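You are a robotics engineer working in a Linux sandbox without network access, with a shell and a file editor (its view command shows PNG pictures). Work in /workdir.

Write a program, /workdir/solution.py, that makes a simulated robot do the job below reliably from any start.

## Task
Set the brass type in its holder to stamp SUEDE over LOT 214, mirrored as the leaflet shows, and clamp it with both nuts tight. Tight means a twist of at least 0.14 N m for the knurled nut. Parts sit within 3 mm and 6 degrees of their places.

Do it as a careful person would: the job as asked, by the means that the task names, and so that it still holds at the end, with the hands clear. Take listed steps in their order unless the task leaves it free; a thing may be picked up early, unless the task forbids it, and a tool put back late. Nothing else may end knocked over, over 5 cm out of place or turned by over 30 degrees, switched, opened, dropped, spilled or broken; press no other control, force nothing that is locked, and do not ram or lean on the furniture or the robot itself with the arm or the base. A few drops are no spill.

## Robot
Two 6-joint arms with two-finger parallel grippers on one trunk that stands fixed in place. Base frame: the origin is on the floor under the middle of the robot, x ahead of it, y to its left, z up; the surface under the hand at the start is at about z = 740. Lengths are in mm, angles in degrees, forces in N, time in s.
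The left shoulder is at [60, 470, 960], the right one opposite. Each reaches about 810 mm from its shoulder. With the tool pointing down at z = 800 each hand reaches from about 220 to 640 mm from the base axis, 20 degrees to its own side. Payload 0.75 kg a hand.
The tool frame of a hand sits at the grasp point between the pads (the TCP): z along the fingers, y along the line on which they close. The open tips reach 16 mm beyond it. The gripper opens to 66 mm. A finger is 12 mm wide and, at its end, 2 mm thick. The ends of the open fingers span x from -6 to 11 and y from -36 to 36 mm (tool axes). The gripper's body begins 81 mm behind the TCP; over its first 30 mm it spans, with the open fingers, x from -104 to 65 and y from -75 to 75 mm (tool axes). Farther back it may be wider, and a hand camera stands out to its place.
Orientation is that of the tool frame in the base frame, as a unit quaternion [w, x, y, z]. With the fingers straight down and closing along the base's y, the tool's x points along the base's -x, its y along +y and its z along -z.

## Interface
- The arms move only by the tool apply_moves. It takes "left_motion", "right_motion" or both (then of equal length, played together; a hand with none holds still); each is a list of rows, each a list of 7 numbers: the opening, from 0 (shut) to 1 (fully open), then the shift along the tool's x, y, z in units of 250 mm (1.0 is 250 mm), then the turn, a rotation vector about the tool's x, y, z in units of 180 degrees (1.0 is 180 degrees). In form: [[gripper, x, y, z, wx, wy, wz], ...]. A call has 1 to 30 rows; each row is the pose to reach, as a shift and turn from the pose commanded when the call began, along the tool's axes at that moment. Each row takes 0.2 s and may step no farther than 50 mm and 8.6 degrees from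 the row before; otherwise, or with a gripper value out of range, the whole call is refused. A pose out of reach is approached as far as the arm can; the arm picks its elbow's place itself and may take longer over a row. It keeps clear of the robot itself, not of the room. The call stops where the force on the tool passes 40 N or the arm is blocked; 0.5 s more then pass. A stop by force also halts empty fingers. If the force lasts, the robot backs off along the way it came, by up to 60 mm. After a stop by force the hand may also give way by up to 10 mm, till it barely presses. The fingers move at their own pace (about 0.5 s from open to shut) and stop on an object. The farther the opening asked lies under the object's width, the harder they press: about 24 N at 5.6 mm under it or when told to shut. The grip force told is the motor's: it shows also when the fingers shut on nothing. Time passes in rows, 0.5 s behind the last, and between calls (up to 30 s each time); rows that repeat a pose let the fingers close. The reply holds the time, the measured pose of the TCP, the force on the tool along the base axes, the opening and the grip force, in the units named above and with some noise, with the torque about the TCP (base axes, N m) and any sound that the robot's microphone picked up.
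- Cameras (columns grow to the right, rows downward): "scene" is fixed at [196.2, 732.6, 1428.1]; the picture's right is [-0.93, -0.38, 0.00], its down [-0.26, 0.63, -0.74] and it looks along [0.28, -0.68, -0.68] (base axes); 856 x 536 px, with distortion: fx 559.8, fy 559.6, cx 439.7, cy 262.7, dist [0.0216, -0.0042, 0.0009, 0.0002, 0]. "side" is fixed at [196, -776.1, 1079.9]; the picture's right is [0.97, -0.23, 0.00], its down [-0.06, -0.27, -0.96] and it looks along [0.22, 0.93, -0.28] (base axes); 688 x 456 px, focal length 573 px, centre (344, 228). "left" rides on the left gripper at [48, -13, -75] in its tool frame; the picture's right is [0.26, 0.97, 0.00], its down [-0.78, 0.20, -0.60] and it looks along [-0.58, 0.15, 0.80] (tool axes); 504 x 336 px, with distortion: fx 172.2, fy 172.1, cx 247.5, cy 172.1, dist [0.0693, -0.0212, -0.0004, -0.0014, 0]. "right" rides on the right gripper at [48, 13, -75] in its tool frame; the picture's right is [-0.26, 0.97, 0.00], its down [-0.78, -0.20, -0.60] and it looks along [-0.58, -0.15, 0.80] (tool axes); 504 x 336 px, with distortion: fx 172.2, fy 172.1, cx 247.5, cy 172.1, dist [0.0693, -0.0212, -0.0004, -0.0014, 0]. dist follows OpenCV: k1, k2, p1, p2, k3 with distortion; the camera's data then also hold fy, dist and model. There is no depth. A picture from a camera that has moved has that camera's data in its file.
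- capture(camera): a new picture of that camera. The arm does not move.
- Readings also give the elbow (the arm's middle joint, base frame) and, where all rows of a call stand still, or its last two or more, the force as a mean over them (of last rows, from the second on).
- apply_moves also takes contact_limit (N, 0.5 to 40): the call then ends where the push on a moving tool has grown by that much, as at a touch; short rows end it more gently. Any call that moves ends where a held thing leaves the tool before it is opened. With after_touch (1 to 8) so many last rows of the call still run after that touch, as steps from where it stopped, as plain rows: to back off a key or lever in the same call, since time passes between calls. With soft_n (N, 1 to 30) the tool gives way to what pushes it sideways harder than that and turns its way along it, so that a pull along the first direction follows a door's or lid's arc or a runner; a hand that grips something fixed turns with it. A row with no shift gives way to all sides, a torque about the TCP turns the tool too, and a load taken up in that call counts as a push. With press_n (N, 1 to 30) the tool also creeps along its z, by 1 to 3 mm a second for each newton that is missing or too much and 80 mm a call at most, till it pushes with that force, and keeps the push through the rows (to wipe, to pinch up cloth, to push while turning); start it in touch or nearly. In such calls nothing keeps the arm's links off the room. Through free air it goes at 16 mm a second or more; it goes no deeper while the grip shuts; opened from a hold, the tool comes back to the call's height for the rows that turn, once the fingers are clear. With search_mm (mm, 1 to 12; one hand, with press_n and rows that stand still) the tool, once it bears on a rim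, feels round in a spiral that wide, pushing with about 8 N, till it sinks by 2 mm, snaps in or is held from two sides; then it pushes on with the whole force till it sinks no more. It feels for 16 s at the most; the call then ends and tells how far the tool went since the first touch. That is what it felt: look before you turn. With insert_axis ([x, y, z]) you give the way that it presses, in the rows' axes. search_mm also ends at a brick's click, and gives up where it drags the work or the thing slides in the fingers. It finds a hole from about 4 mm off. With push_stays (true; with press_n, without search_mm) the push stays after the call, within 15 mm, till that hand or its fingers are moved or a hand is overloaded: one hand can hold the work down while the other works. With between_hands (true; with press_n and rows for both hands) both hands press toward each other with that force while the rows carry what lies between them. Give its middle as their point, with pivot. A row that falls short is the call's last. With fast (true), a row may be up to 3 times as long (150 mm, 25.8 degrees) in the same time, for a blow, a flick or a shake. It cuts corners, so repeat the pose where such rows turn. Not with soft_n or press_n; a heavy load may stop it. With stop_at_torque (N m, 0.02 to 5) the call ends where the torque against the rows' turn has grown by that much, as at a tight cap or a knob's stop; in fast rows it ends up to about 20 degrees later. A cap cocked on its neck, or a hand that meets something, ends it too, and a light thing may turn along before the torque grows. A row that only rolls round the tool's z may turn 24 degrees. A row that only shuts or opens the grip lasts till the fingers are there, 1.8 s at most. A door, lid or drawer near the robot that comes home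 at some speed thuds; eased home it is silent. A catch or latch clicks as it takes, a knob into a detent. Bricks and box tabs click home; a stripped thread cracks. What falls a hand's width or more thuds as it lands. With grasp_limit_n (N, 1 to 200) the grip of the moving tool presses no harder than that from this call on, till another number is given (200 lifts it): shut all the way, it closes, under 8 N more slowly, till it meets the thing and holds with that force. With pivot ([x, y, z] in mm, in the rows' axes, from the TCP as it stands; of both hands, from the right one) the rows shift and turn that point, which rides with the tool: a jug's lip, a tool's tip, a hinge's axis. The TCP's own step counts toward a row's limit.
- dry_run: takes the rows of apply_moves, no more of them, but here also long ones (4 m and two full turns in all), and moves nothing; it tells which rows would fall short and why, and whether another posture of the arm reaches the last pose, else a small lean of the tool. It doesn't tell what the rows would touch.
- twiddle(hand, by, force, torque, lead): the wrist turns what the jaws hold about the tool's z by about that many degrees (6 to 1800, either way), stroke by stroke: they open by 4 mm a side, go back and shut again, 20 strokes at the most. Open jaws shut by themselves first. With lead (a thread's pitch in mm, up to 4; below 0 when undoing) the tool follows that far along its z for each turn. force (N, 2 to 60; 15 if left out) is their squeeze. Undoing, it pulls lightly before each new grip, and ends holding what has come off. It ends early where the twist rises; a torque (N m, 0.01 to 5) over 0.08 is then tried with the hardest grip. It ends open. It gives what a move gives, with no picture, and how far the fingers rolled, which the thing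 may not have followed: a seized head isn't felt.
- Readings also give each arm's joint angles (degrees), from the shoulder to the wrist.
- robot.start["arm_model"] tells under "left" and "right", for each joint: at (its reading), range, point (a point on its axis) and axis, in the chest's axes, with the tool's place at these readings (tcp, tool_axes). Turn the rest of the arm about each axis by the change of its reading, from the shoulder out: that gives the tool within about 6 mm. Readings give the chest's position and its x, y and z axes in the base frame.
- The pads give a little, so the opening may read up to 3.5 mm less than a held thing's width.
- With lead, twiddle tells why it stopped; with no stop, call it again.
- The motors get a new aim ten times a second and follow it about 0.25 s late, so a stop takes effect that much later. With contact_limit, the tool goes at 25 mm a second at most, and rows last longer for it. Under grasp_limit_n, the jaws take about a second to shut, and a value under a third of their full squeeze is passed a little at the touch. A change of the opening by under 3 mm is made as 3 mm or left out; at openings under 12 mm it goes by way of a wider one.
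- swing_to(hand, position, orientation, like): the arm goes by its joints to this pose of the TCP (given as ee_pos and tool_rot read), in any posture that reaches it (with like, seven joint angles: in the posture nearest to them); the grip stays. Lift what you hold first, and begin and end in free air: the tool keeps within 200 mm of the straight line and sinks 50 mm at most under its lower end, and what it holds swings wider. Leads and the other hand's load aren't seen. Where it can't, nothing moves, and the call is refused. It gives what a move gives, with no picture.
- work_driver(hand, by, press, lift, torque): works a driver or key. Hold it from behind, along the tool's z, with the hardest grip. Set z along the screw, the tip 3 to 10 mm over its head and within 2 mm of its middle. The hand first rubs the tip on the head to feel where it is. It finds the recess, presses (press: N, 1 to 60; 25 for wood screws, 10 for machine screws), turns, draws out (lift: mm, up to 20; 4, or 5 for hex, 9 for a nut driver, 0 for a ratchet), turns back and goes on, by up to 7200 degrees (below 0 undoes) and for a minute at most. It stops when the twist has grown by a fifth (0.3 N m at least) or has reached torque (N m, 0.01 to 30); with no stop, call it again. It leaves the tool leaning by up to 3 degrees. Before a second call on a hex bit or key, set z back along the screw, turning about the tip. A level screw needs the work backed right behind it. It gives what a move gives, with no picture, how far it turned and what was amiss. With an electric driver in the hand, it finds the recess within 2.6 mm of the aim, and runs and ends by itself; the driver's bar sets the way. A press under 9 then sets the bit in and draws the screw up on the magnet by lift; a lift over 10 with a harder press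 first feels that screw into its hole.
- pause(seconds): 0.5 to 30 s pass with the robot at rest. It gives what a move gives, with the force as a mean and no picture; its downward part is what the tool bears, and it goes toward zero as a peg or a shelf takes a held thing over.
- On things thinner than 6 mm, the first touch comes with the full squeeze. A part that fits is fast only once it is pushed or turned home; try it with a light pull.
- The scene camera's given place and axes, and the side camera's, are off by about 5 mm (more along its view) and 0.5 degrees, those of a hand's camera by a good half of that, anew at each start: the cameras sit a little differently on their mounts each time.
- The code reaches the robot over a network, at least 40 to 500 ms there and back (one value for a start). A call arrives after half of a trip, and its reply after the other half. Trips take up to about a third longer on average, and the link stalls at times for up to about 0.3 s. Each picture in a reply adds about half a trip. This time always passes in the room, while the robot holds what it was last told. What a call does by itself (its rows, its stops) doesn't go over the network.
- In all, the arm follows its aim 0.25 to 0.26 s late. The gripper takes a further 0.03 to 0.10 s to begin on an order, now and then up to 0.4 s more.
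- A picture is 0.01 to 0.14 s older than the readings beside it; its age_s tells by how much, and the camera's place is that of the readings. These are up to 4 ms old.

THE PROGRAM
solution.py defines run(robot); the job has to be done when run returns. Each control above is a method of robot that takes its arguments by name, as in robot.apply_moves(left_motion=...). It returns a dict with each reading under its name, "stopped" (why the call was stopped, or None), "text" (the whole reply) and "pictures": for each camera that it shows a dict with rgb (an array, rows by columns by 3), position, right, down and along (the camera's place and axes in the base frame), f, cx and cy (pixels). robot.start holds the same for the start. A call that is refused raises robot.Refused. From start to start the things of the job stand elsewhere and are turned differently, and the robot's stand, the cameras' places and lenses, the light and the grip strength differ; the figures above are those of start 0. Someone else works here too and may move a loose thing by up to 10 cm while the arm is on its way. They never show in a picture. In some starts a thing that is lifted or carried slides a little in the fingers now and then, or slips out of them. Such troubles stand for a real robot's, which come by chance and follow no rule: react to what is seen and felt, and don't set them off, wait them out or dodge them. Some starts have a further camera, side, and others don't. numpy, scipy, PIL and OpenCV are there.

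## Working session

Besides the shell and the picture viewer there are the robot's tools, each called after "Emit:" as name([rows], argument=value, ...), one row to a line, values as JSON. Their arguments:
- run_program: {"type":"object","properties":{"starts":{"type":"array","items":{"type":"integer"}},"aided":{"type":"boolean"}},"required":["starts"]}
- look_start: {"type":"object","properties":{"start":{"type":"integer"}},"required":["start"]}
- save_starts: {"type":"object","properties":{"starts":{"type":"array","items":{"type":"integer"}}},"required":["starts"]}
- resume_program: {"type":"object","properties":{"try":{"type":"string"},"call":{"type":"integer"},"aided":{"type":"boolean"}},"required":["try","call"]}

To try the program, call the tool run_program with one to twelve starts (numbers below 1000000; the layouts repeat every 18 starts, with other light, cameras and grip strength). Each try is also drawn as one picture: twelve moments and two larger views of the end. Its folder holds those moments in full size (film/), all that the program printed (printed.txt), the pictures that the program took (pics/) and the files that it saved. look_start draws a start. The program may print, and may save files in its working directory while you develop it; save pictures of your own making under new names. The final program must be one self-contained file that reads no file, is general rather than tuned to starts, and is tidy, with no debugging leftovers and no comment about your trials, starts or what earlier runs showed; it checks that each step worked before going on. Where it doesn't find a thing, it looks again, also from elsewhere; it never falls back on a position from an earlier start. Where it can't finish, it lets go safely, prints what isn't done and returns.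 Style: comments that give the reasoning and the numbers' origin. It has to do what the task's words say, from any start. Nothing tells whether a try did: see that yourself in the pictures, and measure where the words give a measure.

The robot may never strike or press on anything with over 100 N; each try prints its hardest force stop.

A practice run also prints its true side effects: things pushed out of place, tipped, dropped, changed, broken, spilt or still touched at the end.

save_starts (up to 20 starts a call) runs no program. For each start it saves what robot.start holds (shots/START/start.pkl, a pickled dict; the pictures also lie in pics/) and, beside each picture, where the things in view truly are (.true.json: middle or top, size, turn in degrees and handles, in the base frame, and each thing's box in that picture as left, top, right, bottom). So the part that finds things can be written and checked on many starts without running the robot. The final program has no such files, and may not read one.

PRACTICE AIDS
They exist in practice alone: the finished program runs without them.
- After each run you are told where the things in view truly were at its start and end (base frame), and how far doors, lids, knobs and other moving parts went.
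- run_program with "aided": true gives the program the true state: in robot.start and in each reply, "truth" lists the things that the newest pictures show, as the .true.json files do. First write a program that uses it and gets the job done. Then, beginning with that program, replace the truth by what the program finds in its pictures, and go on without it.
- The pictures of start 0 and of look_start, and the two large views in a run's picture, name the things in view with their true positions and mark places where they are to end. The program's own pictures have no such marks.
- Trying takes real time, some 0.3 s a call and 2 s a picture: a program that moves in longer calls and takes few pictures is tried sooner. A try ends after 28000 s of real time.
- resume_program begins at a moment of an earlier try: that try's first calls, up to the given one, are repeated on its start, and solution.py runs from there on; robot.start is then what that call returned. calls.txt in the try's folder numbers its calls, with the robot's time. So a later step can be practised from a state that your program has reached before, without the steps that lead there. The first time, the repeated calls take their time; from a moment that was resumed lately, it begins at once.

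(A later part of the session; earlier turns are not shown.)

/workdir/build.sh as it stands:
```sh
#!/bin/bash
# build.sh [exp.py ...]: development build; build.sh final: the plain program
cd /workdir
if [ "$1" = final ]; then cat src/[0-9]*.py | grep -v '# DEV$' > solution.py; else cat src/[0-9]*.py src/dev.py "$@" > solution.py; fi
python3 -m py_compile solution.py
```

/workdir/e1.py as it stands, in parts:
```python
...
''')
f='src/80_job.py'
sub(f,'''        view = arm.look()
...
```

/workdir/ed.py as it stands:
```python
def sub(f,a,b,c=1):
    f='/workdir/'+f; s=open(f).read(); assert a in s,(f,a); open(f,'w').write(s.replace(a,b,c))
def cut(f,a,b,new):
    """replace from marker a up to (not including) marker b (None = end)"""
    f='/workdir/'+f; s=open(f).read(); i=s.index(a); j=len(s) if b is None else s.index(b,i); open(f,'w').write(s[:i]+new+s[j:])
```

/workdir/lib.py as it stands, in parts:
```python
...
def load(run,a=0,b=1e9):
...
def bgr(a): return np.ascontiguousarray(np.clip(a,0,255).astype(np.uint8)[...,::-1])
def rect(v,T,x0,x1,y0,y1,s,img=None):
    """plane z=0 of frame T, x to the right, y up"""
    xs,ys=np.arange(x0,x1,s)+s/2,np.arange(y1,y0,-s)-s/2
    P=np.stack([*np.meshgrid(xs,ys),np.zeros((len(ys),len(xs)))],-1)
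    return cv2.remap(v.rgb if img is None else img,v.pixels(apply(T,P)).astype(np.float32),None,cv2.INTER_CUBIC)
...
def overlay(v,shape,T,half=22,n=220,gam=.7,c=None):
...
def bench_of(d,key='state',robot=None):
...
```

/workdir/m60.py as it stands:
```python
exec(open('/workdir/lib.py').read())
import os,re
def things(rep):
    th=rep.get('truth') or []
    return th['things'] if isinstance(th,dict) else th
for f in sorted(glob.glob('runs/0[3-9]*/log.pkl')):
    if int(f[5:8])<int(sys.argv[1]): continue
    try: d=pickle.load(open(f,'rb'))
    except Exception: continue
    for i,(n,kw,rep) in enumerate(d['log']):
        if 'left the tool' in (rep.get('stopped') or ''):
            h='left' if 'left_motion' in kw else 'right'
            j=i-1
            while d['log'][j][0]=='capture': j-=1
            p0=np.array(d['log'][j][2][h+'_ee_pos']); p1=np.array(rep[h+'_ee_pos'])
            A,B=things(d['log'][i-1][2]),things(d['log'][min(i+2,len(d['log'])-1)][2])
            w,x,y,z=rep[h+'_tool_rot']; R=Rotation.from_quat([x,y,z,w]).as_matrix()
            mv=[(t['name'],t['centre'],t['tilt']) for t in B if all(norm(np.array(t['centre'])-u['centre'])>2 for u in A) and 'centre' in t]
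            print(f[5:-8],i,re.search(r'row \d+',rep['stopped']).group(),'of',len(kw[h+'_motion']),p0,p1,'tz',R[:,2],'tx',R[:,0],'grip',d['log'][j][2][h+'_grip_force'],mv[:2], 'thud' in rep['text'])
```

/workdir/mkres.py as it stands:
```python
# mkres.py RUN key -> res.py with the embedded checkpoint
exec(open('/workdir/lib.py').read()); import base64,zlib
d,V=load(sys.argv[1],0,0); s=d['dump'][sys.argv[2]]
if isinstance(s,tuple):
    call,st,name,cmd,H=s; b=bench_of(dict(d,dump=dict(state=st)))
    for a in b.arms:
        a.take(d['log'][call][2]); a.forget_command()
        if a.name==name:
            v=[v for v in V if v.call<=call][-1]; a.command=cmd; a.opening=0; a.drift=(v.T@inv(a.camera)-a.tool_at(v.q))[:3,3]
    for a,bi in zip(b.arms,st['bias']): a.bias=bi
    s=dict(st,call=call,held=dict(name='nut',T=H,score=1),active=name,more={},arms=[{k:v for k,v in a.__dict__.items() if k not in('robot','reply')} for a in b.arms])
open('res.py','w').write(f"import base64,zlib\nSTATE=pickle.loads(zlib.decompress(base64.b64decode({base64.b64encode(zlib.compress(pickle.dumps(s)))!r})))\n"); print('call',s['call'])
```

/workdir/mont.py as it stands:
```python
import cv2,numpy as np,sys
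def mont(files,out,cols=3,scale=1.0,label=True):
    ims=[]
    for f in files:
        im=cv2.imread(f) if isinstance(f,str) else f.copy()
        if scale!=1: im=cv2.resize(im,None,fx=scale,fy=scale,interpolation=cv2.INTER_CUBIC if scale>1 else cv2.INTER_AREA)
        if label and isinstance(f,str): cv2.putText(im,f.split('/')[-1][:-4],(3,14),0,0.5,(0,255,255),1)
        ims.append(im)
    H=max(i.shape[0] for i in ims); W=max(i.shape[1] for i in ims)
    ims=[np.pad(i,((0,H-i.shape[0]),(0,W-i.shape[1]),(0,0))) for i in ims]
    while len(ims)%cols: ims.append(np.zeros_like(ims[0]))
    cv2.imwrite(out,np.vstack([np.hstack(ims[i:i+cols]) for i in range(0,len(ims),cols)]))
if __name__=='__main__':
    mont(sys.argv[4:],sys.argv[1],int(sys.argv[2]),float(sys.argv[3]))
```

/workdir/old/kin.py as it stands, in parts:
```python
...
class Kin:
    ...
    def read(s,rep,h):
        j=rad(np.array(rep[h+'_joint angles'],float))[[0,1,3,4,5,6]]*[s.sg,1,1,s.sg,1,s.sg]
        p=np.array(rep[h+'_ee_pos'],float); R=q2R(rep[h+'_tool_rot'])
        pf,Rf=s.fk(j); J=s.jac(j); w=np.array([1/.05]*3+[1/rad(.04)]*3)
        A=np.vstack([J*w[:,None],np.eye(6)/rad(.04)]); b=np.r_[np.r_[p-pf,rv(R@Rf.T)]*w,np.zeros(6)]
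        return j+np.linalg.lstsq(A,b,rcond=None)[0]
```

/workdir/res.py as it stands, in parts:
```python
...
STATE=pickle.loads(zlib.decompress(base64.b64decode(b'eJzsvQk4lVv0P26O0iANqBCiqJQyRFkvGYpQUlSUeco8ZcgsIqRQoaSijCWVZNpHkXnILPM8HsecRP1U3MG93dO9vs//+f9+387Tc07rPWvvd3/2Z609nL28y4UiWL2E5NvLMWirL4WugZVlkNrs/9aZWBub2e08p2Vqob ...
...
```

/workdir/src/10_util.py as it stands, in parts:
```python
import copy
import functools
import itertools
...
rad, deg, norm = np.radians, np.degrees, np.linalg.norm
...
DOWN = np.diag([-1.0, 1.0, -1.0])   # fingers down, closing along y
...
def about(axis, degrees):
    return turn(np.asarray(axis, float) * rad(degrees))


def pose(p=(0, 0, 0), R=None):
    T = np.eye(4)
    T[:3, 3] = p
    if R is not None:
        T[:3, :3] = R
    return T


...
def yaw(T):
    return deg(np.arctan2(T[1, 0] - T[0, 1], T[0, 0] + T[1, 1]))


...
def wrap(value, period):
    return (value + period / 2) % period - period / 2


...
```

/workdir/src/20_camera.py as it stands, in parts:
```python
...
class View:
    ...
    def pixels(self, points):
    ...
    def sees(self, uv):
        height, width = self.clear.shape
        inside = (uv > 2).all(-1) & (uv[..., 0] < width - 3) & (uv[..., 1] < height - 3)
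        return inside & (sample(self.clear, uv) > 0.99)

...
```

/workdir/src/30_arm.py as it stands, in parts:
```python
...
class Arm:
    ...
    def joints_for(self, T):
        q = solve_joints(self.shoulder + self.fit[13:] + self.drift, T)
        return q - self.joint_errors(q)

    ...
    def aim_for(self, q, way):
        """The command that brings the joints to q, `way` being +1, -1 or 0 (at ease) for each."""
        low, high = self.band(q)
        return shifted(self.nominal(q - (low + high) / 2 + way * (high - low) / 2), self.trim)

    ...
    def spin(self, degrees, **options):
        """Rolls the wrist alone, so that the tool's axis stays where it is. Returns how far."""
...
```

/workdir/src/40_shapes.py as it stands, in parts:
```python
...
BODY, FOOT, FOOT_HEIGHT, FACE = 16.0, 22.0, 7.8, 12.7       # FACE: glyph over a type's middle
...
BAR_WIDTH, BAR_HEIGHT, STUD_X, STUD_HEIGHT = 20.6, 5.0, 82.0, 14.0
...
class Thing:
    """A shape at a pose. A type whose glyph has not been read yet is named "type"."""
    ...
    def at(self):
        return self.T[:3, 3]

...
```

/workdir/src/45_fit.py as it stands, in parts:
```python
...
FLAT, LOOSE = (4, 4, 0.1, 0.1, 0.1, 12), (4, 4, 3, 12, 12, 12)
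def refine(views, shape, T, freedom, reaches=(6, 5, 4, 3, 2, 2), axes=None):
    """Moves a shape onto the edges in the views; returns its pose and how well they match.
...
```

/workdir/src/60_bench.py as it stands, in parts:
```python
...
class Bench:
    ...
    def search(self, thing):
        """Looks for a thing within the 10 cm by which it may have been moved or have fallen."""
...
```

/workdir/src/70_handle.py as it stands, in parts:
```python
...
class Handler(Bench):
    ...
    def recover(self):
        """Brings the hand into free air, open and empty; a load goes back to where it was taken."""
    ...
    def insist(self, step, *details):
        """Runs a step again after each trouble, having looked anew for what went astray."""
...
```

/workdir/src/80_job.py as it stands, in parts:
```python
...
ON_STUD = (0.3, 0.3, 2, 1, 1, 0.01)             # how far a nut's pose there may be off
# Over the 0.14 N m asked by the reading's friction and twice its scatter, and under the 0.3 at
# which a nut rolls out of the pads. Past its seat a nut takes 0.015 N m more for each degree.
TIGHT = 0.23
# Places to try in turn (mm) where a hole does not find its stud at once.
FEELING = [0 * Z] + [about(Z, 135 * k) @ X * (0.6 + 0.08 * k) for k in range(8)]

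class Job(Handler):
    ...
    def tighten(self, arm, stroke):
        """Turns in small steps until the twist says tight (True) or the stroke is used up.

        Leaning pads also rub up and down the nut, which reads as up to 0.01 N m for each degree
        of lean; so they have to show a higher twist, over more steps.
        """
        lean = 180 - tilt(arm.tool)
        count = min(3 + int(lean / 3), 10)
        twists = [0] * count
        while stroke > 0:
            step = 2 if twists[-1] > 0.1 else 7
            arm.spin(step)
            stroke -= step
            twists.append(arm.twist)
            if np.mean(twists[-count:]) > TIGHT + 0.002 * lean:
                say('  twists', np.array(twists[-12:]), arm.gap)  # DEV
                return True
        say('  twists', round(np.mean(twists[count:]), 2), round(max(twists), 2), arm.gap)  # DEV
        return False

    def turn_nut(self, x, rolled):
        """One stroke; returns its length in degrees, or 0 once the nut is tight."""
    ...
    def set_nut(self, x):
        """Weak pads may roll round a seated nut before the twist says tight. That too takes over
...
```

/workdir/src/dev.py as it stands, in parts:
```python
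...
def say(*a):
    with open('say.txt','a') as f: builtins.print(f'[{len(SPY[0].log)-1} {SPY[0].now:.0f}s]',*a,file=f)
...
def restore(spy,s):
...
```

```bash
cd /workdir && python3 mkres.py 055_start56 'tightening the first nut' && cat > exp32.py <<'E'
def main(spy):
    b=restore(spy,STATE); arm=b.arms[1]; b.active=arm
    nut=min((t for t in b.loose if t.name=='nut'),key=lambda t:norm(t.at[:2]-[295,16])); b.loose.remove(nut)
    b.arms[0].q=b.arms[0].joints_for(pose([270,410,930],DOWN)) if 'left_ee_pos' not in spy.start else b.arms[0].q
    b.held=Thing('nut',pose([0,0,14])); arm.opening=0; arm.command=arm.aim_for(arm.q,0)
    b.recover()
    while b.astray: b.search(b.astray.pop())
    say('STEP'); b.set_nut(STUD_X)
    b.insist(b.stand_back)
E
./build.sh res.py exp32.py
```

```text
call 471
```

Emit:
resume_program(try="055_start56", call=493, aided=true)

```text
start 56: the program ran to its end; ended at 1109 s after 9 calls; force stops 0; side effects: none; picture: runs/056_start56/film.png
truly, at the start (base frame, mm): type holder middle [416.0, 56.0, 759.0], turned -87.0 degrees; brass type middle [317.0, 94.0, 753.0], turned 88.0 degrees; brass type middle [326.0, 284.0, 753.0], turned -43.0 degrees; brass type middle [573.0, -205.0, 750.0], turned -70.0 degrees; brass type middle [550.0, 296.0, 753.0], turned -49.0 degrees; brass type middle [332.0, -24.0, 753.0], turned -29.0 degrees; brass type middle [324.0, -153.0, 753.0], turned -93.0 degrees; brass type middle [549.0, 416.0, 753.0], turned -75.0 degrees; brass type middle [374.0, -101.0, 753.0], turned -100.0 degrees; spacer block middle [632.0, 249.0, 750.0], turned -25.0 degrees; brass type middle [308.0, 378.0, 753.0], turned -71.0 degrees; brass type middle [352.0, -293.0, 753.0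], turned -128.0 degrees; brass type middle [545.0, -105.0, 763.0], turned 114.0 degrees; clamp bar middle [534.0, 104.0, 758.0], turned -83.0 degrees; knurled nut middle [293.0, 147.0, 744.0], turned -79.0 degrees; knurled nut middle [313.0, 36.0, 744.0], turned 11.0 degrees
truly, at the end (base frame, mm): type holder middle [416.0, 55.0, 759.0], turned -87.0 degrees; brass type middle [441.0, 15.0, 769.0], turned -87.0 degrees; brass type middle [440.0, 35.0, 769.0], turned -87.0 degrees; brass type middle [437.0, 97.0, 769.0], turned -87.0 degrees; brass type middle [438.0, 76.0, 769.0], turned -87.0 degrees; brass type middle [439.0, 56.0, 769.0], turned -87.0 degrees; brass type middle [402.0, 10.0, 769.0], turned -87.0 degrees; brass type middle [401.0, 27.0, 769.0], turned 93.0 degrees; brass type middle [400.0, 44.0, 769.0], turned -87.0 degrees; spacer block middle [400.0, 56.0, 766.0], turned 93.0 degrees; brass type middle [399.0, 69.0, 769.0], turned -87.0 degrees; brass type middle [399.0, 82.0, 769.0], turned 93.0 degrees; brass type middle [397.0, 97.0, 769.0], turned -87.0 degrees; clamp bar middle [419.0, 55.0, 767.0], turned -87.0 degrees; knurled nut middle [293.0, 147.0, 744.0], turned -79.0 degrees; knurled nut middle [423.0, -26.0, 780.0], turned -35.0 degrees
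EXC Trouble('the left arm was stopped: out of reach')
```

```bash
cd /workdir; cat runs/056_start56/say.txt | cut -c1-160 | tail -30; tail -12 runs/056_start56/calls.txt; python3 - <<'E'
import pickle
d=pickle.load(open('runs/056_start56/log.pkl','rb'))
print([k for k in d['log'][0][2] if 'ee_pos' in k], d['log'][0][2].get('left_ee_pos'))
for n,kw,rep in d['log'][-2:]: print(n,{k:len(v) for k,v in kw.items() if 'motion' in k},rep['text'][:420])
E
```

```text
[9 1109s] Traceback (most recent call last):
  File "solution.py", line 2554, in run
    try: main(spy)
         ~~~~^^^^^
  File "solution.py", line 2566, in main
    while b.astray: b.search(b.astray.pop())
                    ~~~~~~~~^^^^^^^^^^^^^^^^
  File "solution.py", line 2316, in search
    views = [self.screened(view, nut) for view in self.look_round(nut.at, 110, 3)]
                                                  ~~~~~~~~~~~~~~~^^^^^^^^^^^^^^^^
  File "solution.py", line 1425, in look_round
    views.append(self.look_at(target, distance, views))
                 ~~~~~~~~~~~~^^^^^^^^^^^^^^^^^^^^^^^^^
  File "solution.py", line 1416, in look_at
    self.travel(arm, T, OPEN)
    ~~~~~~~~~~~^^^^^^^^^^^^^^
  File "solution.py", line 1390, in travel
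    return arm.follow(path, opening, ease)
           ~~~~~~~~~~^^^^^^^^^^^^^^^^^^^^^
  File "solution.py", line 2505, in follow
    q0,free=self.q,learning>0; _follow(self,path,opening,ease,learning,**o)
                               ~~~~~~~^^^^^^^^^^^^^^^^^^^^^^^^^^^^^^^^^^^^^
  File "solution.py", line 583, in follow
    self.send(commands, opening, touching=not learning, **options)
    ~~~~~~~~~^^^^^^^^^^^^^^^^^^^^^^^^^^^^^^^^^^^^^^^^^^^^^^^^^^^^^
  File "solution.py", line 565, in send
    raise Trouble(f"the {self.name} arm was stopped: {stopped or 'out of reach'}")
<run_path>.Trouble: the left arm was stopped: out of reach

[9 1109s] END cpu 1 MB 120
491 1084.0 s apply_moves
492 1086.4 s apply_moves
493 1088.0 s apply_moves
494 1089.7 s apply_moves
495 1091.4 s apply_moves
496 1092.3 s swing_to
497 1095.0 s apply_moves
498 1095.1 s capture
499 1101.5 s apply_moves
500 1101.7 s capture
501 1105.9 s apply_moves
502 1109.2 s apply_moves
['left_ee_pos', 'right_ee_pos'] [287.7, 428.8, 932.3]
apply_moves {'right_motion': 17} time_s: 1105.9
left_ee_pos: [287.8, 428.5, 932.4]
left_tool_rot: [0.01, -0.013, 1.0, -0.013]
left_wrist_force: [0.3, -0.3, 0.0]
left_moment: [-0.05, -0.03, -0.02]
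left_finger_gap: 65.5
left_grip_force: 0.1
left_joint angles: [9.2, -19.4, 0.0, 135.2, 1.4, 62.8, 10.1]
left_elbow: [16.9, 477.1, 1263.1]
right_ee_pos: [290.8, -390.8, 929.7]
right_tool_rot: [0.035, 0.011, 0.999, -0.011]
right_wrist_force: [11.5, 5.0, -0.9]
apply_moves {'left_motion': 30} time_s: 1109.2
left_ee_pos: [608.8, 391.8, 1059.4]
left_tool_rot: [0.087, 0.712, 0.697, -0.003]
left_wrist_force: [-11.5, 0.6, -3.6]
left_moment: [0.02, -0.27, 0.07]
left_finger_gap: 65.5
left_grip_force: 0.0
left_joint angles: [5.7, 47.5, 0.0, 15.3, 7.0, 109.7, -82.7]
left_elbow: [320.1, 443.9, 1118.9]
left hand out of reach, approached as far as the arm can: row 12 (row 12: the arm is stretched; short by 3.0 mm and
```

```bash
cd /workdir && python3 - <<'E'
import pickle
d=pickle.load(open('runs/055_start56/log.pkl','rb')); s=d['dump']['tightening the first nut']
print(s['active'], s['arms'][0]['command'][:3,3], [ (i,[k for k in d['log'][i][1] if 'motion' in k]) for i in range(471,476)])
E
sed -i 's/^    b.recover()$/    b.arms[0].resync(); b.recover()/' exp32.py && ./build.sh res.py exp32.py
```

```text
left [423.10936325  18.30090641 844.72671011] [(471, []), (472, ['left_motion']), (473, ['right_motion']), (474, []), (475, ['right_motion'])]
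```

Emit:
resume_program(try="055_start56", call=493, aided=true)

```text
start 56: the program ran to its end; ended at 1321 s after 158 calls; force stops 0; side effects: none; picture: runs/057_start56/film.png
truly, at the start (base frame, mm): type holder middle [416.0, 56.0, 759.0], turned -87.0 degrees; brass type middle [317.0, 94.0, 753.0], turned 88.0 degrees; brass type middle [326.0, 284.0, 753.0], turned -43.0 degrees; brass type middle [573.0, -205.0, 750.0], turned -70.0 degrees; brass type middle [550.0, 296.0, 753.0], turned -49.0 degrees; brass type middle [332.0, -24.0, 753.0], turned -29.0 degrees; brass type middle [324.0, -153.0, 753.0], turned -93.0 degrees; brass type middle [549.0, 416.0, 753.0], turned -75.0 degrees; brass type middle [374.0, -101.0, 753.0], turned -100.0 degrees; spacer block middle [632.0, 249.0, 750.0], turned -25.0 degrees; brass type middle [308.0, 378.0, 753.0], turned -71.0 degrees; brass type middle [352.0, -293.0, 753.0], turned -128.0 degrees; brass type middle [545.0, -105.0, 763.0], turned 114.0 degrees; clamp bar middle [534.0, 104.0, 758.0], turned -83.0 degrees; knurled nut middle [293.0, 147.0, 744.0], turned -79.0 degrees; knurled nut middle [313.0, 36.0, 744.0], turned 11.0 degrees
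truly, at the end (base frame, mm): type holder middle [416.0, 55.0, 759.0], turned -87.0 degrees; brass type middle [441.0, 15.0, 769.0], turned -87.0 degrees; brass type middle [440.0, 35.0, 769.0], turned -87.0 degrees; brass type middle [437.0, 97.0, 769.0], turned -87.0 degrees; brass type middle [438.0, 77.0, 769.0], turned -87.0 degrees; brass type middle [439.0, 56.0, 769.0], turned -87.0 degrees; brass type middle [402.0, 11.0, 769.0], turned -87.0 degrees; brass type middle [401.0, 27.0, 769.0], turned 93.0 degrees; brass type middle [400.0, 44.0, 769.0], turned -87.0 degrees; spacer block middle [400.0, 57.0, 766.0], turned 93.0 degrees; brass type middle [399.0, 69.0, 769.0], turned -87.0 degrees; brass type middle [399.0, 82.0, 769.0], turned 93.0 degrees; brass type middle [398.0, 97.0, 769.0], turned -87.0 degrees; clamp bar middle [420.0, 55.0, 767.0], turned -87.0 degrees; knurled nut middle [293.0, 147.0, 744.0], turned -79.0 degrees; knurled nut middle [424.0, -26.0, 774.0], turned -31.0 degrees
```

```bash
cd /workdir && ./build.sh && cat > m82.py <<'E'
exec(open('/workdir/lib.py').read())
rows=[]
for name,w in (('1',12),('O',18)):
    faces=[];sides=[]
    for run in ('055_start62','055_start67','054_start39'):
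        d,_=load(run,0,0); end=d['dump']['laying on the bar']['call']
        b=bench_of(d,'piece0'); t=[t for t in b.loose if t.name==name]
        if not t: continue
        t=t[0]
        th=[u for u in d['log'][0][2]['truth'] if norm(np.array(u['centre'])+d['dump']['off']-t.at)<5]
        cs=[m['call'] for m in d['views'] if m['call']<end and norm(m['T'][:3,3]-t.at)<190 and any(norm(np.array(u['centre'])+d['dump']['off']-t.at)<2.5 for u in d['log'][m['call']][2]['truth'])]
        V=[load(run,c,c)[1][0] for c in cs]; V=[v for v in V if v.sees(v.pixels([t.at+12*Z]))[0]]
        V.sort(key=lambda v:norm(v.eye-t.at))
        T=refine(V[:1],t.shape,t.T,FLAT)[0]
        if th and abs(wrap(yaw(T)-th[0]['yaw'],360))>90: T=T@pose(R=about(Z,180))
        faces.append(bgr(255*(np.clip(rect(V[0],T@pose(FACE*Z),-12,12,-12,12,.15),0,255)/255)**.8))
        sides+= [overlay(v,None,T,20,160) for v in V[:2]]
    rows.append(np.hstack((faces+sides+[np.zeros((160,160,3),np.uint8)]*9)[:8]))
cv2.imwrite('o.png',np.vstack(rows))
E
python3 m82.py; ls start0/pics v | head -40
```

```text
start0/pics:
000_left.json
000_left.png
000_right.json
000_right.png
000_scene.json
000_scene.png
000_side.json
000_side.png

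v:
a.png
b.png
leaf.png
sc0.png
sc1.png
sc2.png
```

View /workdir/o.png

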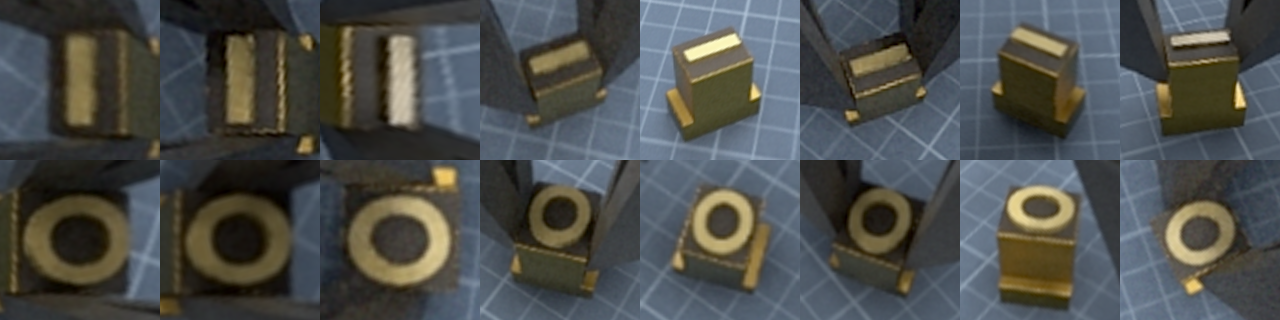

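Emit:
run_program(starts=[58,61,63,65,66,82], aided=true)

```text
start 58: the program ran to its end; ended at 1421 s after 732 calls; force stops 0; side effects: none; picture: runs/058_start58/film.png
truly, at the start (base frame, mm): type holder middle [407.0, 170.0, 759.0], turned -90.0 degrees; brass type middle [601.0, -190.0, 753.0], turned -39.0 degrees; brass type middle [336.0, 225.0, 753.0], turned -170.0 degrees; brass type middle [527.0, 4.0, 753.0], turned -16.0 degrees; brass type middle [557.0, 503.0, 753.0], turned 151.0 degrees; brass type middle [290.0, 101.0, 753.0], turned 56.0 degrees; brass type middle [326.0, 156.0, 753.0], turned 22.0 degrees; brass type middle [291.0, 314.0, 753.0], turned 85.0 degrees; brass type middle [598.0, -115.0, 753.0], turned -171.0 degrees; spacer block middle [418.0, 302.0, 760.0], turned 172.0 degrees; brass type middle [436.0, 530.0, 753.0], turned -72.0 degrees; brass type middle [478.0, 253.0, 753.0], turned 52.0 degrees; brass type middle [301.0, -110.0, 753.0], turned 136.0 degrees; clamp bar middle [533.0, 173.0, 758.0], turned -89.0 degrees; knurled nut middle [308.0, 440.0, 744.0], turned -79.0 degrees; knurled nut middle [545.0, -49.0, 744.0], turned -25.0 degrees
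truly, at the end (base frame, mm): type holder middle [407.0, 169.0, 759.0], turned -90.0 degrees; brass type middle [430.0, 128.0, 769.0], turned -90.0 degrees; brass type middle [430.0, 148.0, 769.0], turned -90.0 degrees; brass type middle [430.0, 210.0, 769.0], turned -90.0 degrees; brass type middle [430.0, 189.0, 769.0], turned -90.0 degrees; brass type middle [430.0, 169.0, 769.0], turned -90.0 degrees; brass type middle [391.0, 125.0, 769.0], turned -90.0 degrees; brass type middle [391.0, 142.0, 769.0], turned 90.0 degrees; brass type middle [391.0, 159.0, 769.0], turned -90.0 degrees; spacer block middle [391.0, 171.0, 766.0], turned -90.0 degrees; brass type middle [391.0, 184.0, 769.0], turned -90.0 degrees; brass type middle [391.0, 197.0, 769.0], turned -90.0 degrees; brass type middle [391.0, 212.0, 769.0], turned -90.0 degrees; clamp bar middle [410.0, 170.0, 767.0], turned -90.0 degrees; knurled nut middle [410.0, 87.0, 774.0], turned 143.0 degrees; knurled nut middle [410.0, 251.0, 774.0], turned -133.0 degrees

start 61: the program ran to its end; ended at 1390 s after 758 calls; force stops 0; side effects: none; picture: runs/058_start61/film.png
truly, at the start (base frame, mm): type holder middle [400.0, 200.0, 759.0], turned -1.0 degrees; brass type middle [460.0, -117.0, 763.0], turned 144.0 degrees; brass type middle [578.0, 447.0, 753.0], turned 154.0 degrees; brass type middle [439.0, 108.0, 753.0], turned 5.0 degrees; brass type middle [329.0, 399.0, 753.0], turned 31.0 degrees; brass type middle [515.0, 412.0, 753.0], turned 93.0 degrees; brass type middle [557.0, -18.0, 753.0], turned -129.0 degrees; brass type middle [564.0, 331.0, 753.0], turned -107.0 degrees; brass type middle [492.0, 113.0, 753.0], turned 168.0 degrees; spacer block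 middle [474.0, 408.0, 760.0], turned -143.0 degrees; brass type middle [524.0, 281.0, 753.0], turned 43.0 degrees; brass type middle [467.0, 63.0, 753.0], turned -77.0 degrees; brass type middle [330.0, -167.0, 753.0], turned -152.0 degrees; clamp bar middle [552.0, 151.0, 758.0], turned -90.0 degrees; knurled nut middle [631.0, 488.0, 744.0], turned 89.0 degrees; knurled nut middle [509.0, -153.0, 744.0], turned 176.0 degrees
truly, at the end (base frame, mm): type holder middle [400.0, 199.0, 759.0], turned -1.0 degrees; brass type middle [442.0, 221.0, 769.0], turned -1.0 degrees; brass type middle [422.0, 222.0, 769.0], turned -1.0 degrees; brass type middle [360.0, 223.0, 769.0], turned -1.0 degrees; brass type middle [380.0, 222.0, 769.0], turned -1.0 degrees; brass type middle [401.0, 221.0, 769.0], turned -1.0 degrees; brass type middle [444.0, 182.0, 769.0], turned -1.0 degrees; brass type middle [427.0, 182.0, 769.0], turned 179.0 degrees; brass type middle [410.0, 182.0, 769.0], turned -1.0 degrees; spacer block middle [398.0, 183.0, 766.0], turned -1.0 degrees; brass type middle [385.0, 183.0, 769.0], turned -1.0 degrees; brass type middle [372.0, 183.0, 769.0], turned -1.0 degrees; brass type middle [357.0, 184.0, 769.0], turned -1.0 degrees; clamp bar middle [400.0, 202.0, 767.0], turned -1.0 degrees; knurled nut middle [482.0, 201.0, 774.0], turned 7.0 degrees; knurled nut middle [318.0, 204.0, 774.0], turned 134.0 degrees

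start 63: the program ran to its end; ended at 1250 s after 589 calls; force stops 0; side effects: none; picture: runs/058_start63/film.png
truly, at the start (base frame, mm): type holder middle [369.0, 76.0, 759.0], turned -99.0 degrees; brass type middle [336.0, -232.0, 753.0], turned -13.0 degrees; brass type middle [496.0, 358.0, 753.0], turned 56.0 degrees; brass type middle [489.0, 81.0, 753.0], turned 109.0 degrees; brass type middle [286.0, 295.0, 753.0], turned -76.0 degrees; brass type middle [333.0, 234.0, 753.0], turned -116.0 degrees; brass type middle [403.0, -135.0, 763.0], turned 126.0 degrees; brass type middle [554.0, 205.0, 753.0], turned -174.0 degrees; brass type middle [551.0, -149.0, 753.0], turned -150.0 degrees; spacer block middle [556.0, 325.0, 750.0], turned 149.0 degrees; brass type middle [284.0, 405.0, 753.0], turned -85.0 degrees; brass type middle [291.0, -218.0, 753.0], turned 176.0 degrees; brass type middle [612.0, -180.0, 753.0], turned 111.0 degrees; clamp bar middle [555.0, 62.0, 758.0], turned -97.0 degrees; knurled nut middle [332.0, 297.0, 744.0], turned -20.0 degrees; knurled nut middle [318.0, -103.0, 744.0], turned 46.0 degrees
truly, at the end (base frame, mm): type holder middle [369.0, 76.0, 759.0], turned -99.0 degrees; brass type middle [385.0, 32.0, 769.0], turned -97.0 degrees; brass type middle [389.0, 53.0, 769.0], turned -99.0 degrees; brass type middle [398.0, 114.0, 769.0], turned -99.0 degrees; brass type middle [395.0, 93.0, 769.0], turned -99.0 degrees; brass type middle [392.0, 73.0, 769.0], turned -99.0 degrees; brass type middle [346.0, 35.0, 769.0], turned -99.0 degrees; brass type middle [349.0, 51.0, 769.0], turned -99.0 degrees; brass type middle [351.0, 68.0, 769.0], turned -99.0 degrees; spacer block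 middle [353.0, 81.0, 766.0], turned 81.0 degrees; brass type middle [355.0, 93.0, 769.0], turned -99.0 degrees; brass type middle [357.0, 106.0, 769.0], turned 81.0 degrees; brass type middle [359.0, 120.0, 769.0], turned -99.0 degrees; clamp bar middle [373.0, 75.0, 767.0], turned -99.0 degrees; knurled nut middle [385.0, 157.0, 774.0], turned -143.0 degrees; knurled nut middle [360.0, -5.0, 774.0], turned -46.0 degrees

start 65: the program ran to its end; ended at 1356 s after 706 calls; force stops 0; side effects: none; picture: runs/058_start65/film.png
truly, at the start (base frame, mm): type holder middle [419.0, 87.0, 759.0], turned -174.0 degrees; brass type middle [413.0, 182.0, 753.0], turned 6.0 degrees; brass type middle [577.0, 282.0, 753.0], turned -160.0 degrees; brass type middle [504.0, -168.0, 753.0], turned -91.0 degrees; brass type middle [550.0, 452.0, 751.0], turned -45.0 degrees; brass type middle [446.0, 343.0, 763.0], turned 113.0 degrees; brass type middle [543.0, -42.0, 753.0], turned 107.0 degrees; brass type middle [602.0, 400.0, 753.0], turned 11.0 degrees; brass type middle [401.0, -46.0, 763.0], turned -79.0 degrees; spacer block middle [382.0, 232.0, 750.0], turned 172.0 degrees; brass type middle [633.0, 345.0, 753.0], turned 38.0 degrees; brass type middle [332.0, -52.0, 753.0], turned 7.0 degrees; brass type middle [497.0, 217.0, 753.0], turned -119.0 degrees; clamp bar middle [576.0, 137.0, 758.0], turned -83.0 degrees; knurled nut middle [369.0, 462.0, 744.0], turned -52.0 degrees; knurled nut middle [586.0, -107.0, 744.0], turned 148.0 degrees
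truly, at the end (base frame, mm): type holder middle [419.0, 87.0, 759.0], turned -174.0 degrees; brass type middle [380.0, 60.0, 769.0], turned -173.0 degrees; brass type middle [400.0, 62.0, 769.0], turned -173.0 degrees; brass type middle [462.0, 69.0, 769.0], turned -173.0 degrees; brass type middle [441.0, 67.0, 769.0], turned -173.0 degrees; brass type middle [420.0, 65.0, 769.0], turned -173.0 degrees; brass type middle [373.0, 99.0, 769.0], turned -174.0 degrees; brass type middle [389.0, 101.0, 769.0], turned -174.0 degrees; brass type middle [406.0, 103.0, 769.0], turned -174.0 degrees; spacer block middle [419.0, 104.0, 766.0], turned 6.0 degrees; brass type middle [431.0, 105.0, 769.0], turned -174.0 degrees; brass type middle [444.0, 107.0, 769.0], turned 6.0 degrees; brass type middle [459.0, 109.0, 769.0], turned -174.0 degrees; clamp bar middle [419.0, 84.0, 767.0], turned 6.0 degrees; knurled nut middle [501.0, 93.0, 774.0], turned -138.0 degrees; knurled nut middle [338.0, 75.0, 774.0], turned -69.0 degrees

start 66: the program ran to its end; ended at 1961 s after 974 calls; force stops 0; side effects: none; picture: runs/058_start66/film.png
truly, at the start (base frame, mm): type holder middle [478.0, 115.0, 759.0], turned -91.0 degrees; brass type middle [570.0, -53.0, 753.0], turned 106.0 degrees; brass type middle [401.0, 173.0, 753.0], turned -55.0 degrees; brass type middle [617.0, -50.0, 753.0], turned 33.0 degrees; brass type middle [625.0, 367.0, 753.0], turned 16.0 degrees; brass type middle [636.0, 417.0, 753.0], turned 53.0 degrees; brass type middle [338.0, -191.0, 753.0], turned -35.0 degrees; brass type middle [595.0, 287.0, 753.0], turned 126.0 degrees; brass type middle [357.0, -46.0, 753.0], turned 103.0 degrees; spacer block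 middle [396.0, 35.0, 750.0], turned -100.0 degrees; brass type middle [388.0, 231.0, 753.0], turned 24.0 degrees; brass type middle [547.0, -71.0, 746.0], turned -64.0 degrees; brass type middle [372.0, 114.0, 753.0], turned -107.0 degrees; clamp bar middle [569.0, 121.0, 758.0], turned -84.0 degrees; knurled nut middle [450.0, 359.0, 754.0], turned -66.0 degrees; knurled nut middle [574.0, -109.0, 744.0], turned 144.0 degrees
truly, at the end (base frame, mm): type holder middle [479.0, 114.0, 759.0], turned -91.0 degrees; brass type middle [501.0, 72.0, 769.0], turned -91.0 degrees; brass type middle [501.0, 93.0, 769.0], turned -91.0 degrees; brass type middle [502.0, 155.0, 769.0], turned -91.0 degrees; brass type middle [502.0, 134.0, 769.0], turned -91.0 degrees; brass type middle [501.0, 113.0, 769.0], turned -91.0 degrees; brass type middle [461.0, 70.0, 769.0], turned -91.0 degrees; brass type middle [462.0, 87.0, 769.0], turned 89.0 degrees; brass type middle [462.0, 104.0, 769.0], turned -91.0 degrees; spacer block middle [462.0, 116.0, 766.0], turned -91.0 degrees; brass type middle [463.0, 128.0, 769.0], turned -91.0 degrees; brass type middle [463.0, 142.0, 769.0], turned 89.0 degrees; brass type middle [463.0, 156.0, 769.0], turned -91.0 degrees; clamp bar middle [482.0, 114.0, 767.0], turned -91.0 degrees; knurled nut middle [483.0, 196.0, 774.0], turned -172.0 degrees; knurled nut middle [480.0, 32.0, 774.0], turned 64.0 degrees

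start 82: the program ran to its end; ended at 1432 s after 788 calls; force stops 0; side effects: none; picture: runs/058_start82/film.png
truly, at the start (base frame, mm): type holder middle [437.0, 184.0, 759.0], turned -174.0 degrees; brass type middle [618.0, -171.0, 753.0], turned 45.0 degrees; brass type middle [350.0, 424.0, 753.0], turned 108.0 degrees; brass type middle [502.0, 55.0, 753.0], turned 83.0 degrees; brass type middle [577.0, 331.0, 753.0], turned -161.0 degrees; brass type middle [408.0, 37.0, 753.0], turned 0.0 degrees; brass type middle [572.0, -89.0, 753.0], turned 65.0 degrees; brass type middle [566.0, 256.0, 753.0], turned -82.0 degrees; brass type middle [481.0, -188.0, 763.0], turned 148.0 degrees; spacer block middle [394.0, 84.0, 750.0], turned -41.0 degrees; brass type middle [379.0, 332.0, 753.0], turned -5.0 degrees; brass type middle [617.0, -41.0, 753.0], turned -77.0 degrees; brass type middle [459.0, -2.0, 748.0], turned 101.0 degrees; clamp bar middle [593.0, 123.0, 758.0], turned -100.0 degrees; knurled nut middle [624.0, 403.0, 744.0], turned 143.0 degrees; knurled nut middle [359.0, -5.0, 744.0], turned -1.0 degrees
truly, at the end (base frame, mm): type holder middle [437.0, 184.0, 759.0], turned -175.0 degrees; brass type middle [398.0, 157.0, 769.0], turned -175.0 degrees; brass type middle [419.0, 159.0, 769.0], turned -175.0 degrees; brass type middle [480.0, 165.0, 769.0], turned -175.0 degrees; brass type middle [460.0, 164.0, 769.0], turned -175.0 degrees; brass type middle [439.0, 161.0, 769.0], turned -175.0 degrees; brass type middle [392.0, 196.0, 769.0], turned -175.0 degrees; brass type middle [408.0, 197.0, 769.0], turned 5.0 degrees; brass type middle [425.0, 199.0, 769.0], turned -175.0 degrees; spacer block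 middle [438.0, 201.0, 766.0], turned 5.0 degrees; brass type middle [450.0, 202.0, 769.0], turned -175.0 degrees; brass type middle [464.0, 203.0, 769.0], turned -175.0 degrees; brass type middle [478.0, 205.0, 769.0], turned -175.0 degrees; clamp bar middle [438.0, 180.0, 767.0], turned -174.0 degrees; knurled nut middle [356.0, 173.0, 774.0], turned -112.0 degrees; knurled nut middle [519.0, 189.0, 774.0], turned -156.0 degrees
```

```bash
cd /workdir; python3 summ.py 058 | cut -c1-190; python3 m60.py 58 | cut -c1-220
```

```text
== 058_start58 [732 1421s] 
   [382 845s]   bar [ 81.36  -0.68   2.97 -82.64  -0.9    2.42] 0.58 true[-0.45  0.68 -0.82] yaw 0 tilt 1/0
   tightening the fi | [385 857s] TROUBLE the nut is not where it was expected
   ists [0.09 0.12 0.01 0.09 0.08 0.03 0.04 0.1 0.21 0.23 0.19 0.27] 19.3
   s [ 0.17 0.03 -0.01 0. -0.02 -0.01 0.01 0.21 0.25 0.12 0.28 0.3 ] 19.3
   min scores: load 0.24 holder 0.52 nut 0.41 | spots 38 grasps 18 overs 20 strokes 14
== 058_start61 [758 1390s] 
   [405 856s]   bar [ 81.4   -0.01   2.74 -82.6   -0.74   2.98] 0.48 true[ 0.3  -0.24 -0.42] yaw -0 tilt 1/0
   [573 1098s] twists [0. 0. 0. 0.19 0.26 0.26] 19.6
   sts [-0.03 0.1 0.13 0.06 0.11 0.11 -0.02 0.14 0.1 0.27 0.22 0.31] 19.3
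   min scores: load 0.31 holder 0.42 nut 0.45 | spots 31 grasps 19 overs 14 strokes 14
== 058_start63 [589 1250s] 
   [367 822s]   bar [ 82.53  -0.58   4.31 -81.46  -0.45   3.27] 0.51 true[-0.53 -0.01  0.19] yaw -1 tilt 2/0
   [479 1031s] twists [0. 0. 0. 0.2 0.23 0.23 0.23] 19.7
   583 1237s] twists [ 0. 0. 0. 0.11 -0.03 0.15 0.04 0.09 0.21 0.42] 19.4
   min scores: load 0.36 holder 0.49 nut 0.41 | spots 31 grasps 16 overs 20 strokes 14
== 058_start65 [706 1356s] 
   [250 551s] load O [ 0. -0.04 2.49] [-0.05 0.07 -0.12] 0.64 gap 15.1 true[ 0.46 -1.01 -0.05] yaw 0 tilt 0/1
   [332 712s] load 2 [ 0. -0.02 1.85] [-0.05 0.08 -0.02] 0.67 gap 15.0 true[ 0.21 -0.68 0.11] yaw -0 tilt 0/1
   [419 889s]   bar [ 81.77  -0.64   2.37 -82.23   0.15   2.91] 0.59 true[ 0.54  0.17 -0.66] yaw 0 tilt 1/0
   s [ 0.04 -0.01 0.06 0.12 0.11 0.08 0.07 0.02 0.07 0.21 0.25 0.23] 19.4
   ists [0.08 0.07 0.07 0.09 0.07 0.08 0.14 0.2 0.21 0.23 0.23 0.26] 19.4
   min scores: load 0.26 holder 0.55 nut 0.41 | spots 32 grasps 19 overs 19 strokes 14
== 058_start66 [974 1961s] 
   [467 1086s]   bar [ 81.54  -0.18   3.17 -82.46  -0.49   3.19] 0.55 true[ 0.21  1.17 -0.24] yaw 0 tilt 1/0
   94 1668s] twists [0. 0. 0. 0. 0. 0. 0.2 0.34 0.31 0.25 0.18 0.31] 21.0
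   sts [ 0.04 -0. 0.03 0.08 0.19 0.14 0.14 0.23 0.16 0.22 0.18 0.35] 19.9
   min scores: load 0.34 holder 0.60 nut 0.44 | spots 31 grasps 21 overs 32 strokes 33
== 058_start82 [788 1432s] 
   [464 969s]   bar [ 81.69   0.33   3.56 -82.3    0.5    2.09] 0.53 true[-0.41 -0.67 -0.42] yaw -0 tilt 0/0
   ists [ 0. 0.09 -0.03 0.04 0.1 0.16 0.13 0.18 0.18 0.23 0.28 0.34] 19.5
   ists [0.02 0.05 0.04 0.04 0.07 0.08 0.12 0.2 0.19 0.25 0.23 0.29] 19.5
   min scores: load 0.33 holder 0.54 nut 0.45 | spots 30 grasps 22 overs 14 strokes 14
```

```bash
cd /workdir && cat tw.py; cat > m83.py <<'E'
exec(open('/workdir/lib.py').read())
import re
out=[]
for f in sorted(glob.glob('runs/05*/log.pkl')):
    d=pickle.load(open(f,'rb')); log=d['log']; S=open(f[:-7]+'say.txt').read().splitlines()
    def nuts(i):
        th=log[i][2].get('truth') or []; th=th['things'] if isinstance(th,dict) else th
        return [t for t in th if 'nut' in t['name']]
    caps=[i for i,l in enumerate(log) if l[0]=='capture']
    for k,l in enumerate(S):
        m=re.match(r'\[(\d+) \d+s\]   twists \[(.*)\] (\S+)',l)
        if not m: continue
        c=int(m[1]); tw=[float(x) for x in m[2].split()]
        after=next(i for i in caps if i>c); N=[t for t in nuts(after) if 772<t['centre'][2]<776]
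        hand=[h for h in ('left','right') if h+'_motion' in log[c][1]][0]; p=np.array(log[c][2][hand+'_ee_pos'])
        if not N: continue
        t=min(N,key=lambda t:norm(np.array(t['centre'])-p)); xy=np.array(t['centre'][:2])
        hist=[(i,u) for i in caps if i<c for u in nuts(i) if norm(np.array(u['centre'][:2])-xy)<4]
        held=[(i,u) for i,u in hist if u['centre'][2]>781]
        if not held: continue
        y0=held[-1][1]['yaw']; before=hist[-1][1]['yaw']
        lean=[int(x[1]) for s in S[:k] for x in [re.search(r'stroke \w+ lean (\d+)',s)] if x][-1]
        out.append((f[5:-8],wrap(y0-t['yaw'],360),np.mean(tw[-3:]),lean,tw[-6:],held[-1][1]['tilt'],log[c][2][hand+'_grip_force']))
for o in sorted(out,key=lambda o:o[1]): print(o[0],int(o[1]),round(o[2],2),'lean',o[3],*o[4:])
E
python3 m83.py
```

```text
exec(open('/workdir/lib.py').read())
d=pickle.load(open(f'runs/{sys.argv[1]}/log.pkl','rb')); a=int(sys.argv[2]); row=[]
for i,(n,kw,rep) in enumerate(d['log']):
    if i<a or n!='apply_moves': continue
    h='left' if 'left_motion' in kw else 'right'; m=np.array(kw[h+'_motion'])
    w,x,y,z=rep[h+'_tool_rot']; tw=-np.dot(rep[h+'_moment'],Rotation.from_quat([x,y,z,w]).as_matrix()[:,2])
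    if m[-1,0]==0 and abs(m[-1,1:6]).max()<1e-3:
        row.append(f"{m[-1,6]*180:.0f}:{tw*100:.0f}"+(f"/{rep[h+'_finger_gap']}" if len(sys.argv)>3 else '')); g=rep[h+'_grip_force']
    elif row:
        if len(row)>1: 
            th=rep.get('truth'); print(i,g,' '.join(row))
        row=[]
052_start38 -135 0.23 lean 0 [0.16, 0.12, 0.17, 0.2, 0.25, 0.24] 1 21.3
051_start15 -113 0.28 lean 0 [0.02, 0.12, -0.01, 0.3, 0.29, 0.24] 1 28.9
054_start53 -19 0.24 lean 0 [0.18, 0.19, 0.19, 0.21, 0.24, 0.26] 0 31.9
058_start66 -15 0.25 lean 0 [0.14, 0.23, 0.16, 0.22, 0.18, 0.35] 1 21.6
051_start14 -14 0.27 lean 0 [0.05, 0.15, 0.14, 0.25, 0.27, 0.29] 0 24.6
054_start23 -10 0.24 lean 0 [0.0, 0.06, 0.09, 0.25, 0.25, 0.23] 0 33.2
051_start14 -5 0.24 lean 0 [0.07, 0.15, 0.22, 0.24, 0.2, 0.29] 0 24.7
051_start15 -5 0.23 lean 0 [0.04, 0.19, 0.22, 0.22, 0.24, 0.23] 1 29.3
055_start55 -4 0.24 lean 0 [0.1, 0.09, 0.15, 0.23, 0.25, 0.25] 0 24.2
052_start41 -3 0.28 lean 4 [0.22, 0.2, 0.21, 0.24, 0.26, 0.34] 2 33.0
055_start62 -3 0.26 lean 4 [0.1, 0.18, 0.22, 0.25, 0.27, 0.26] 1 28.6
055_start67 -3 0.23 lean 0 [0.12, 0.13, 0.16, 0.21, 0.23, 0.25] 0 21.3
055_start64 -2 0.26 lean 0 [0.13, 0.17, 0.2, 0.22, 0.24, 0.31] 0 24.3
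058_start65 -2 0.23 lean 0 [0.07, 0.02, 0.07, 0.21, 0.25, 0.23] 0 30.1
055_start56 -1 0.28 lean 0 [0.05, 0.11, 0.08, 0.25, 0.3, 0.3] 0 33.0
058_start58 -1 0.23 lean 0 [0.01, 0.21, 0.25, 0.12, 0.28, 0.3] 0 32.5
058_start65 -1 0.24 lean 2 [0.14, 0.2, 0.21, 0.23, 0.23, 0.26] 0 29.8
050_start13 0 0.23 lean 0 [0.09, 0.12, 0.14, 0.2, 0.22, 0.28] 1 33.1
055_start64 0 0.24 lean 0 [-0.01, 0.05, 0.2, 0.17, 0.22, 0.32] 0 24.2
051_start16 1 0.27 lean 0 [0.15, 0.19, 0.18, 0.21, 0.3, 0.29] 0 32.8
054_start23 1 0.28 lean 4 [0.15, 0.13, 0.23, 0.22, 0.31, 0.3] 1 33.0
055_start62 1 0.25 lean 0 [0.18, 0.17, 0.17, 0.2, 0.24, 0.3] 0 29.4
051_start11 2 0.26 lean 2 [0.12, 0.21, 0.16, 0.22, 0.28, 0.29] 0 33.2
052_start37 2 0.28 lean 0 [0.12, 0.13, 0.19, 0.21, 0.23, 0.4] 0 32.7
054_start53 2 0.39 lean 19 [0.3, 0.26, 0.29, 0.4, 0.38, 0.38] 0 31.8
055_start55 2 0.29 lean 0 [0.04, 0.14, 0.1, 0.26, 0.27, 0.33] 0 24.1
058_start61 2 0.24 lean 0 [0.0, 0.0, 0.0, 0.19, 0.26, 0.26] 0 28.3
058_start61 2 0.27 lean 0 [-0.02, 0.14, 0.1, 0.27, 0.22, 0.31] 0 28.4
058_start82 2 0.28 lean 0 [0.13, 0.18, 0.18, 0.23, 0.28, 0.34] 1 31.7
058_start82 2 0.26 lean 1 [0.12, 0.2, 0.19, 0.25, 0.23, 0.29] 1 32.1
050_start13 3 0.25 lean 0 [0.24, 0.16, 0.18, 0.16, 0.24, 0.35] 0 32.5
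051_start11 3 0.26 lean 0 [0.12, 0.13, 0.18, 0.2, 0.27, 0.3] 1 33.0
051_start16 3 0.25 lean 0 [0.1, 0.18, 0.2, 0.19, 0.28, 0.27] 1 33.1
052_start6 3 0.32 lean 10 [0.16, 0.16, 0.23, 0.32, 0.32, 0.31] 178 33.1
058_start58 3 0.23 lean 0 [0.04, 0.1, 0.21, 0.23, 0.19, 0.27] 1 32.9
058_start63 3 0.24 lean 0 [-0.03, 0.15, 0.04, 0.09, 0.21, 0.42] 0 25.9
050_start12 4 0.27 lean 0 [0.12, 0.21, 0.17, 0.25, 0.25, 0.3] 0 32.8
053_start6 4 0.24 lean 0 [0.09, 0.15, 0.16, 0.23, 0.21, 0.28] 180 33.1
051_start35 5 0.24 lean 0 [0.06, 0.15, 0.18, 0.19, 0.23, 0.29] 1 26.0
054_start36 5 0.24 lean 2 [0.13, 0.16, 0.17, 0.19, 0.25, 0.29] 0 21.1
054_start42 5 0.32 lean 10 [0.21, 0.27, 0.25, 0.26, 0.29, 0.4] 1 21.6
051_start35 7 0.27 lean 19 [0.23, 0.31, 0.35, 0.33, 0.26, 0.21] 5 26.1
054_start39 8 0.28 lean 0 [0.0, 0.0, 0.0, 0.42, 0.42] 1 32.9
055_start67 9 0.33 lean 0 [0.0, 0.0, 0.0, 0.2, 0.39, 0.39] 1 21.3
055_start56 10 0.26 lean 0 [0.0, 0.0, 0.0, 0.49, 0.29] 0 32.9
052_start37 11 0.25 lean 0 [0.18, 0.2, 0.2, 0.24, 0.24, 0.27] 0 33.3
054_start42 11 0.23 lean 0 [0.15, 0.15, 0.14, 0.17, 0.24, 0.29] 179 22.0
052_start41 12 0.25 lean 0 [0.0, -0.06, 0.13, 0.15, 0.26, 0.33] 1 33.2
054_start39 12 0.28 lean 3 [0.16, 0.15, 0.22, 0.21, 0.32, 0.3] 0 33.1
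050_start12 19 0.35 lean 10 [0.13, 0.21, 0.22, 0.33, 0.41, 0.3] 0 32.7
050_start9 24 0.25 lean 0 [0.14, 0.12, 0.16, 0.18, 0.26, 0.31] 0 23.6
052_start38 87 0.23 lean 0 [0.04, 0.17, 0.09, 0.3, 0.2, 0.2] 0 21.2
058_start66 89 0.25 lean 10 [0.2, 0.34, 0.31, 0.25, 0.18, 0.31] 2 21.1
058_start63 105 0.23 lean 0 [0.0, 0.0, 0.2, 0.23, 0.23, 0.23] 1 26.5
054_start36 149 0.25 lean 0 [0.08, 0.07, 0.09, 0.16, 0.29, 0.31] 0 21.1
```

```bash
cd /workdir && python3 - <<'E'
from ed import *
sub('src/80_job.py','''                say('  twists', np.array(twists[-12:]), arm.gap)  # DEV
                return True
''','''                say('  twists', np.array(twists[-12:]), arm.gap)  # DEV
                with contextlib.suppress(Trouble):      # the pads may come off a nut this tight
                    arm.spin(RESERVE)
                say('  reserve', round(arm.twist, 2), arm.gap, arm.reply["stopped"])  # DEV
                return True
''')
sub('src/80_job.py','''# Over the 0.14 N m asked by the reading's friction and twice its scatter, and under the 0.3 at
# which a nut rolls out of the pads. Past its seat a nut takes 0.015 N m more for each degree.
TIGHT = 0.23
''','''# Over the 0.14 N m asked by the reading's friction and twice its scatter, and under the 0.3 at
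# which weak pads begin to roll round a nut. Past its seat a nut takes 0.015 N m more for each
# degree, so a last turn of 6 degrees adds up to 0.09.
TIGHT, RESERVE = 0.23, 6
''')
sub('src/10_util.py','import copy\n','import contextlib\nimport copy\n')
E
./build.sh
```

```text
(no output)
```

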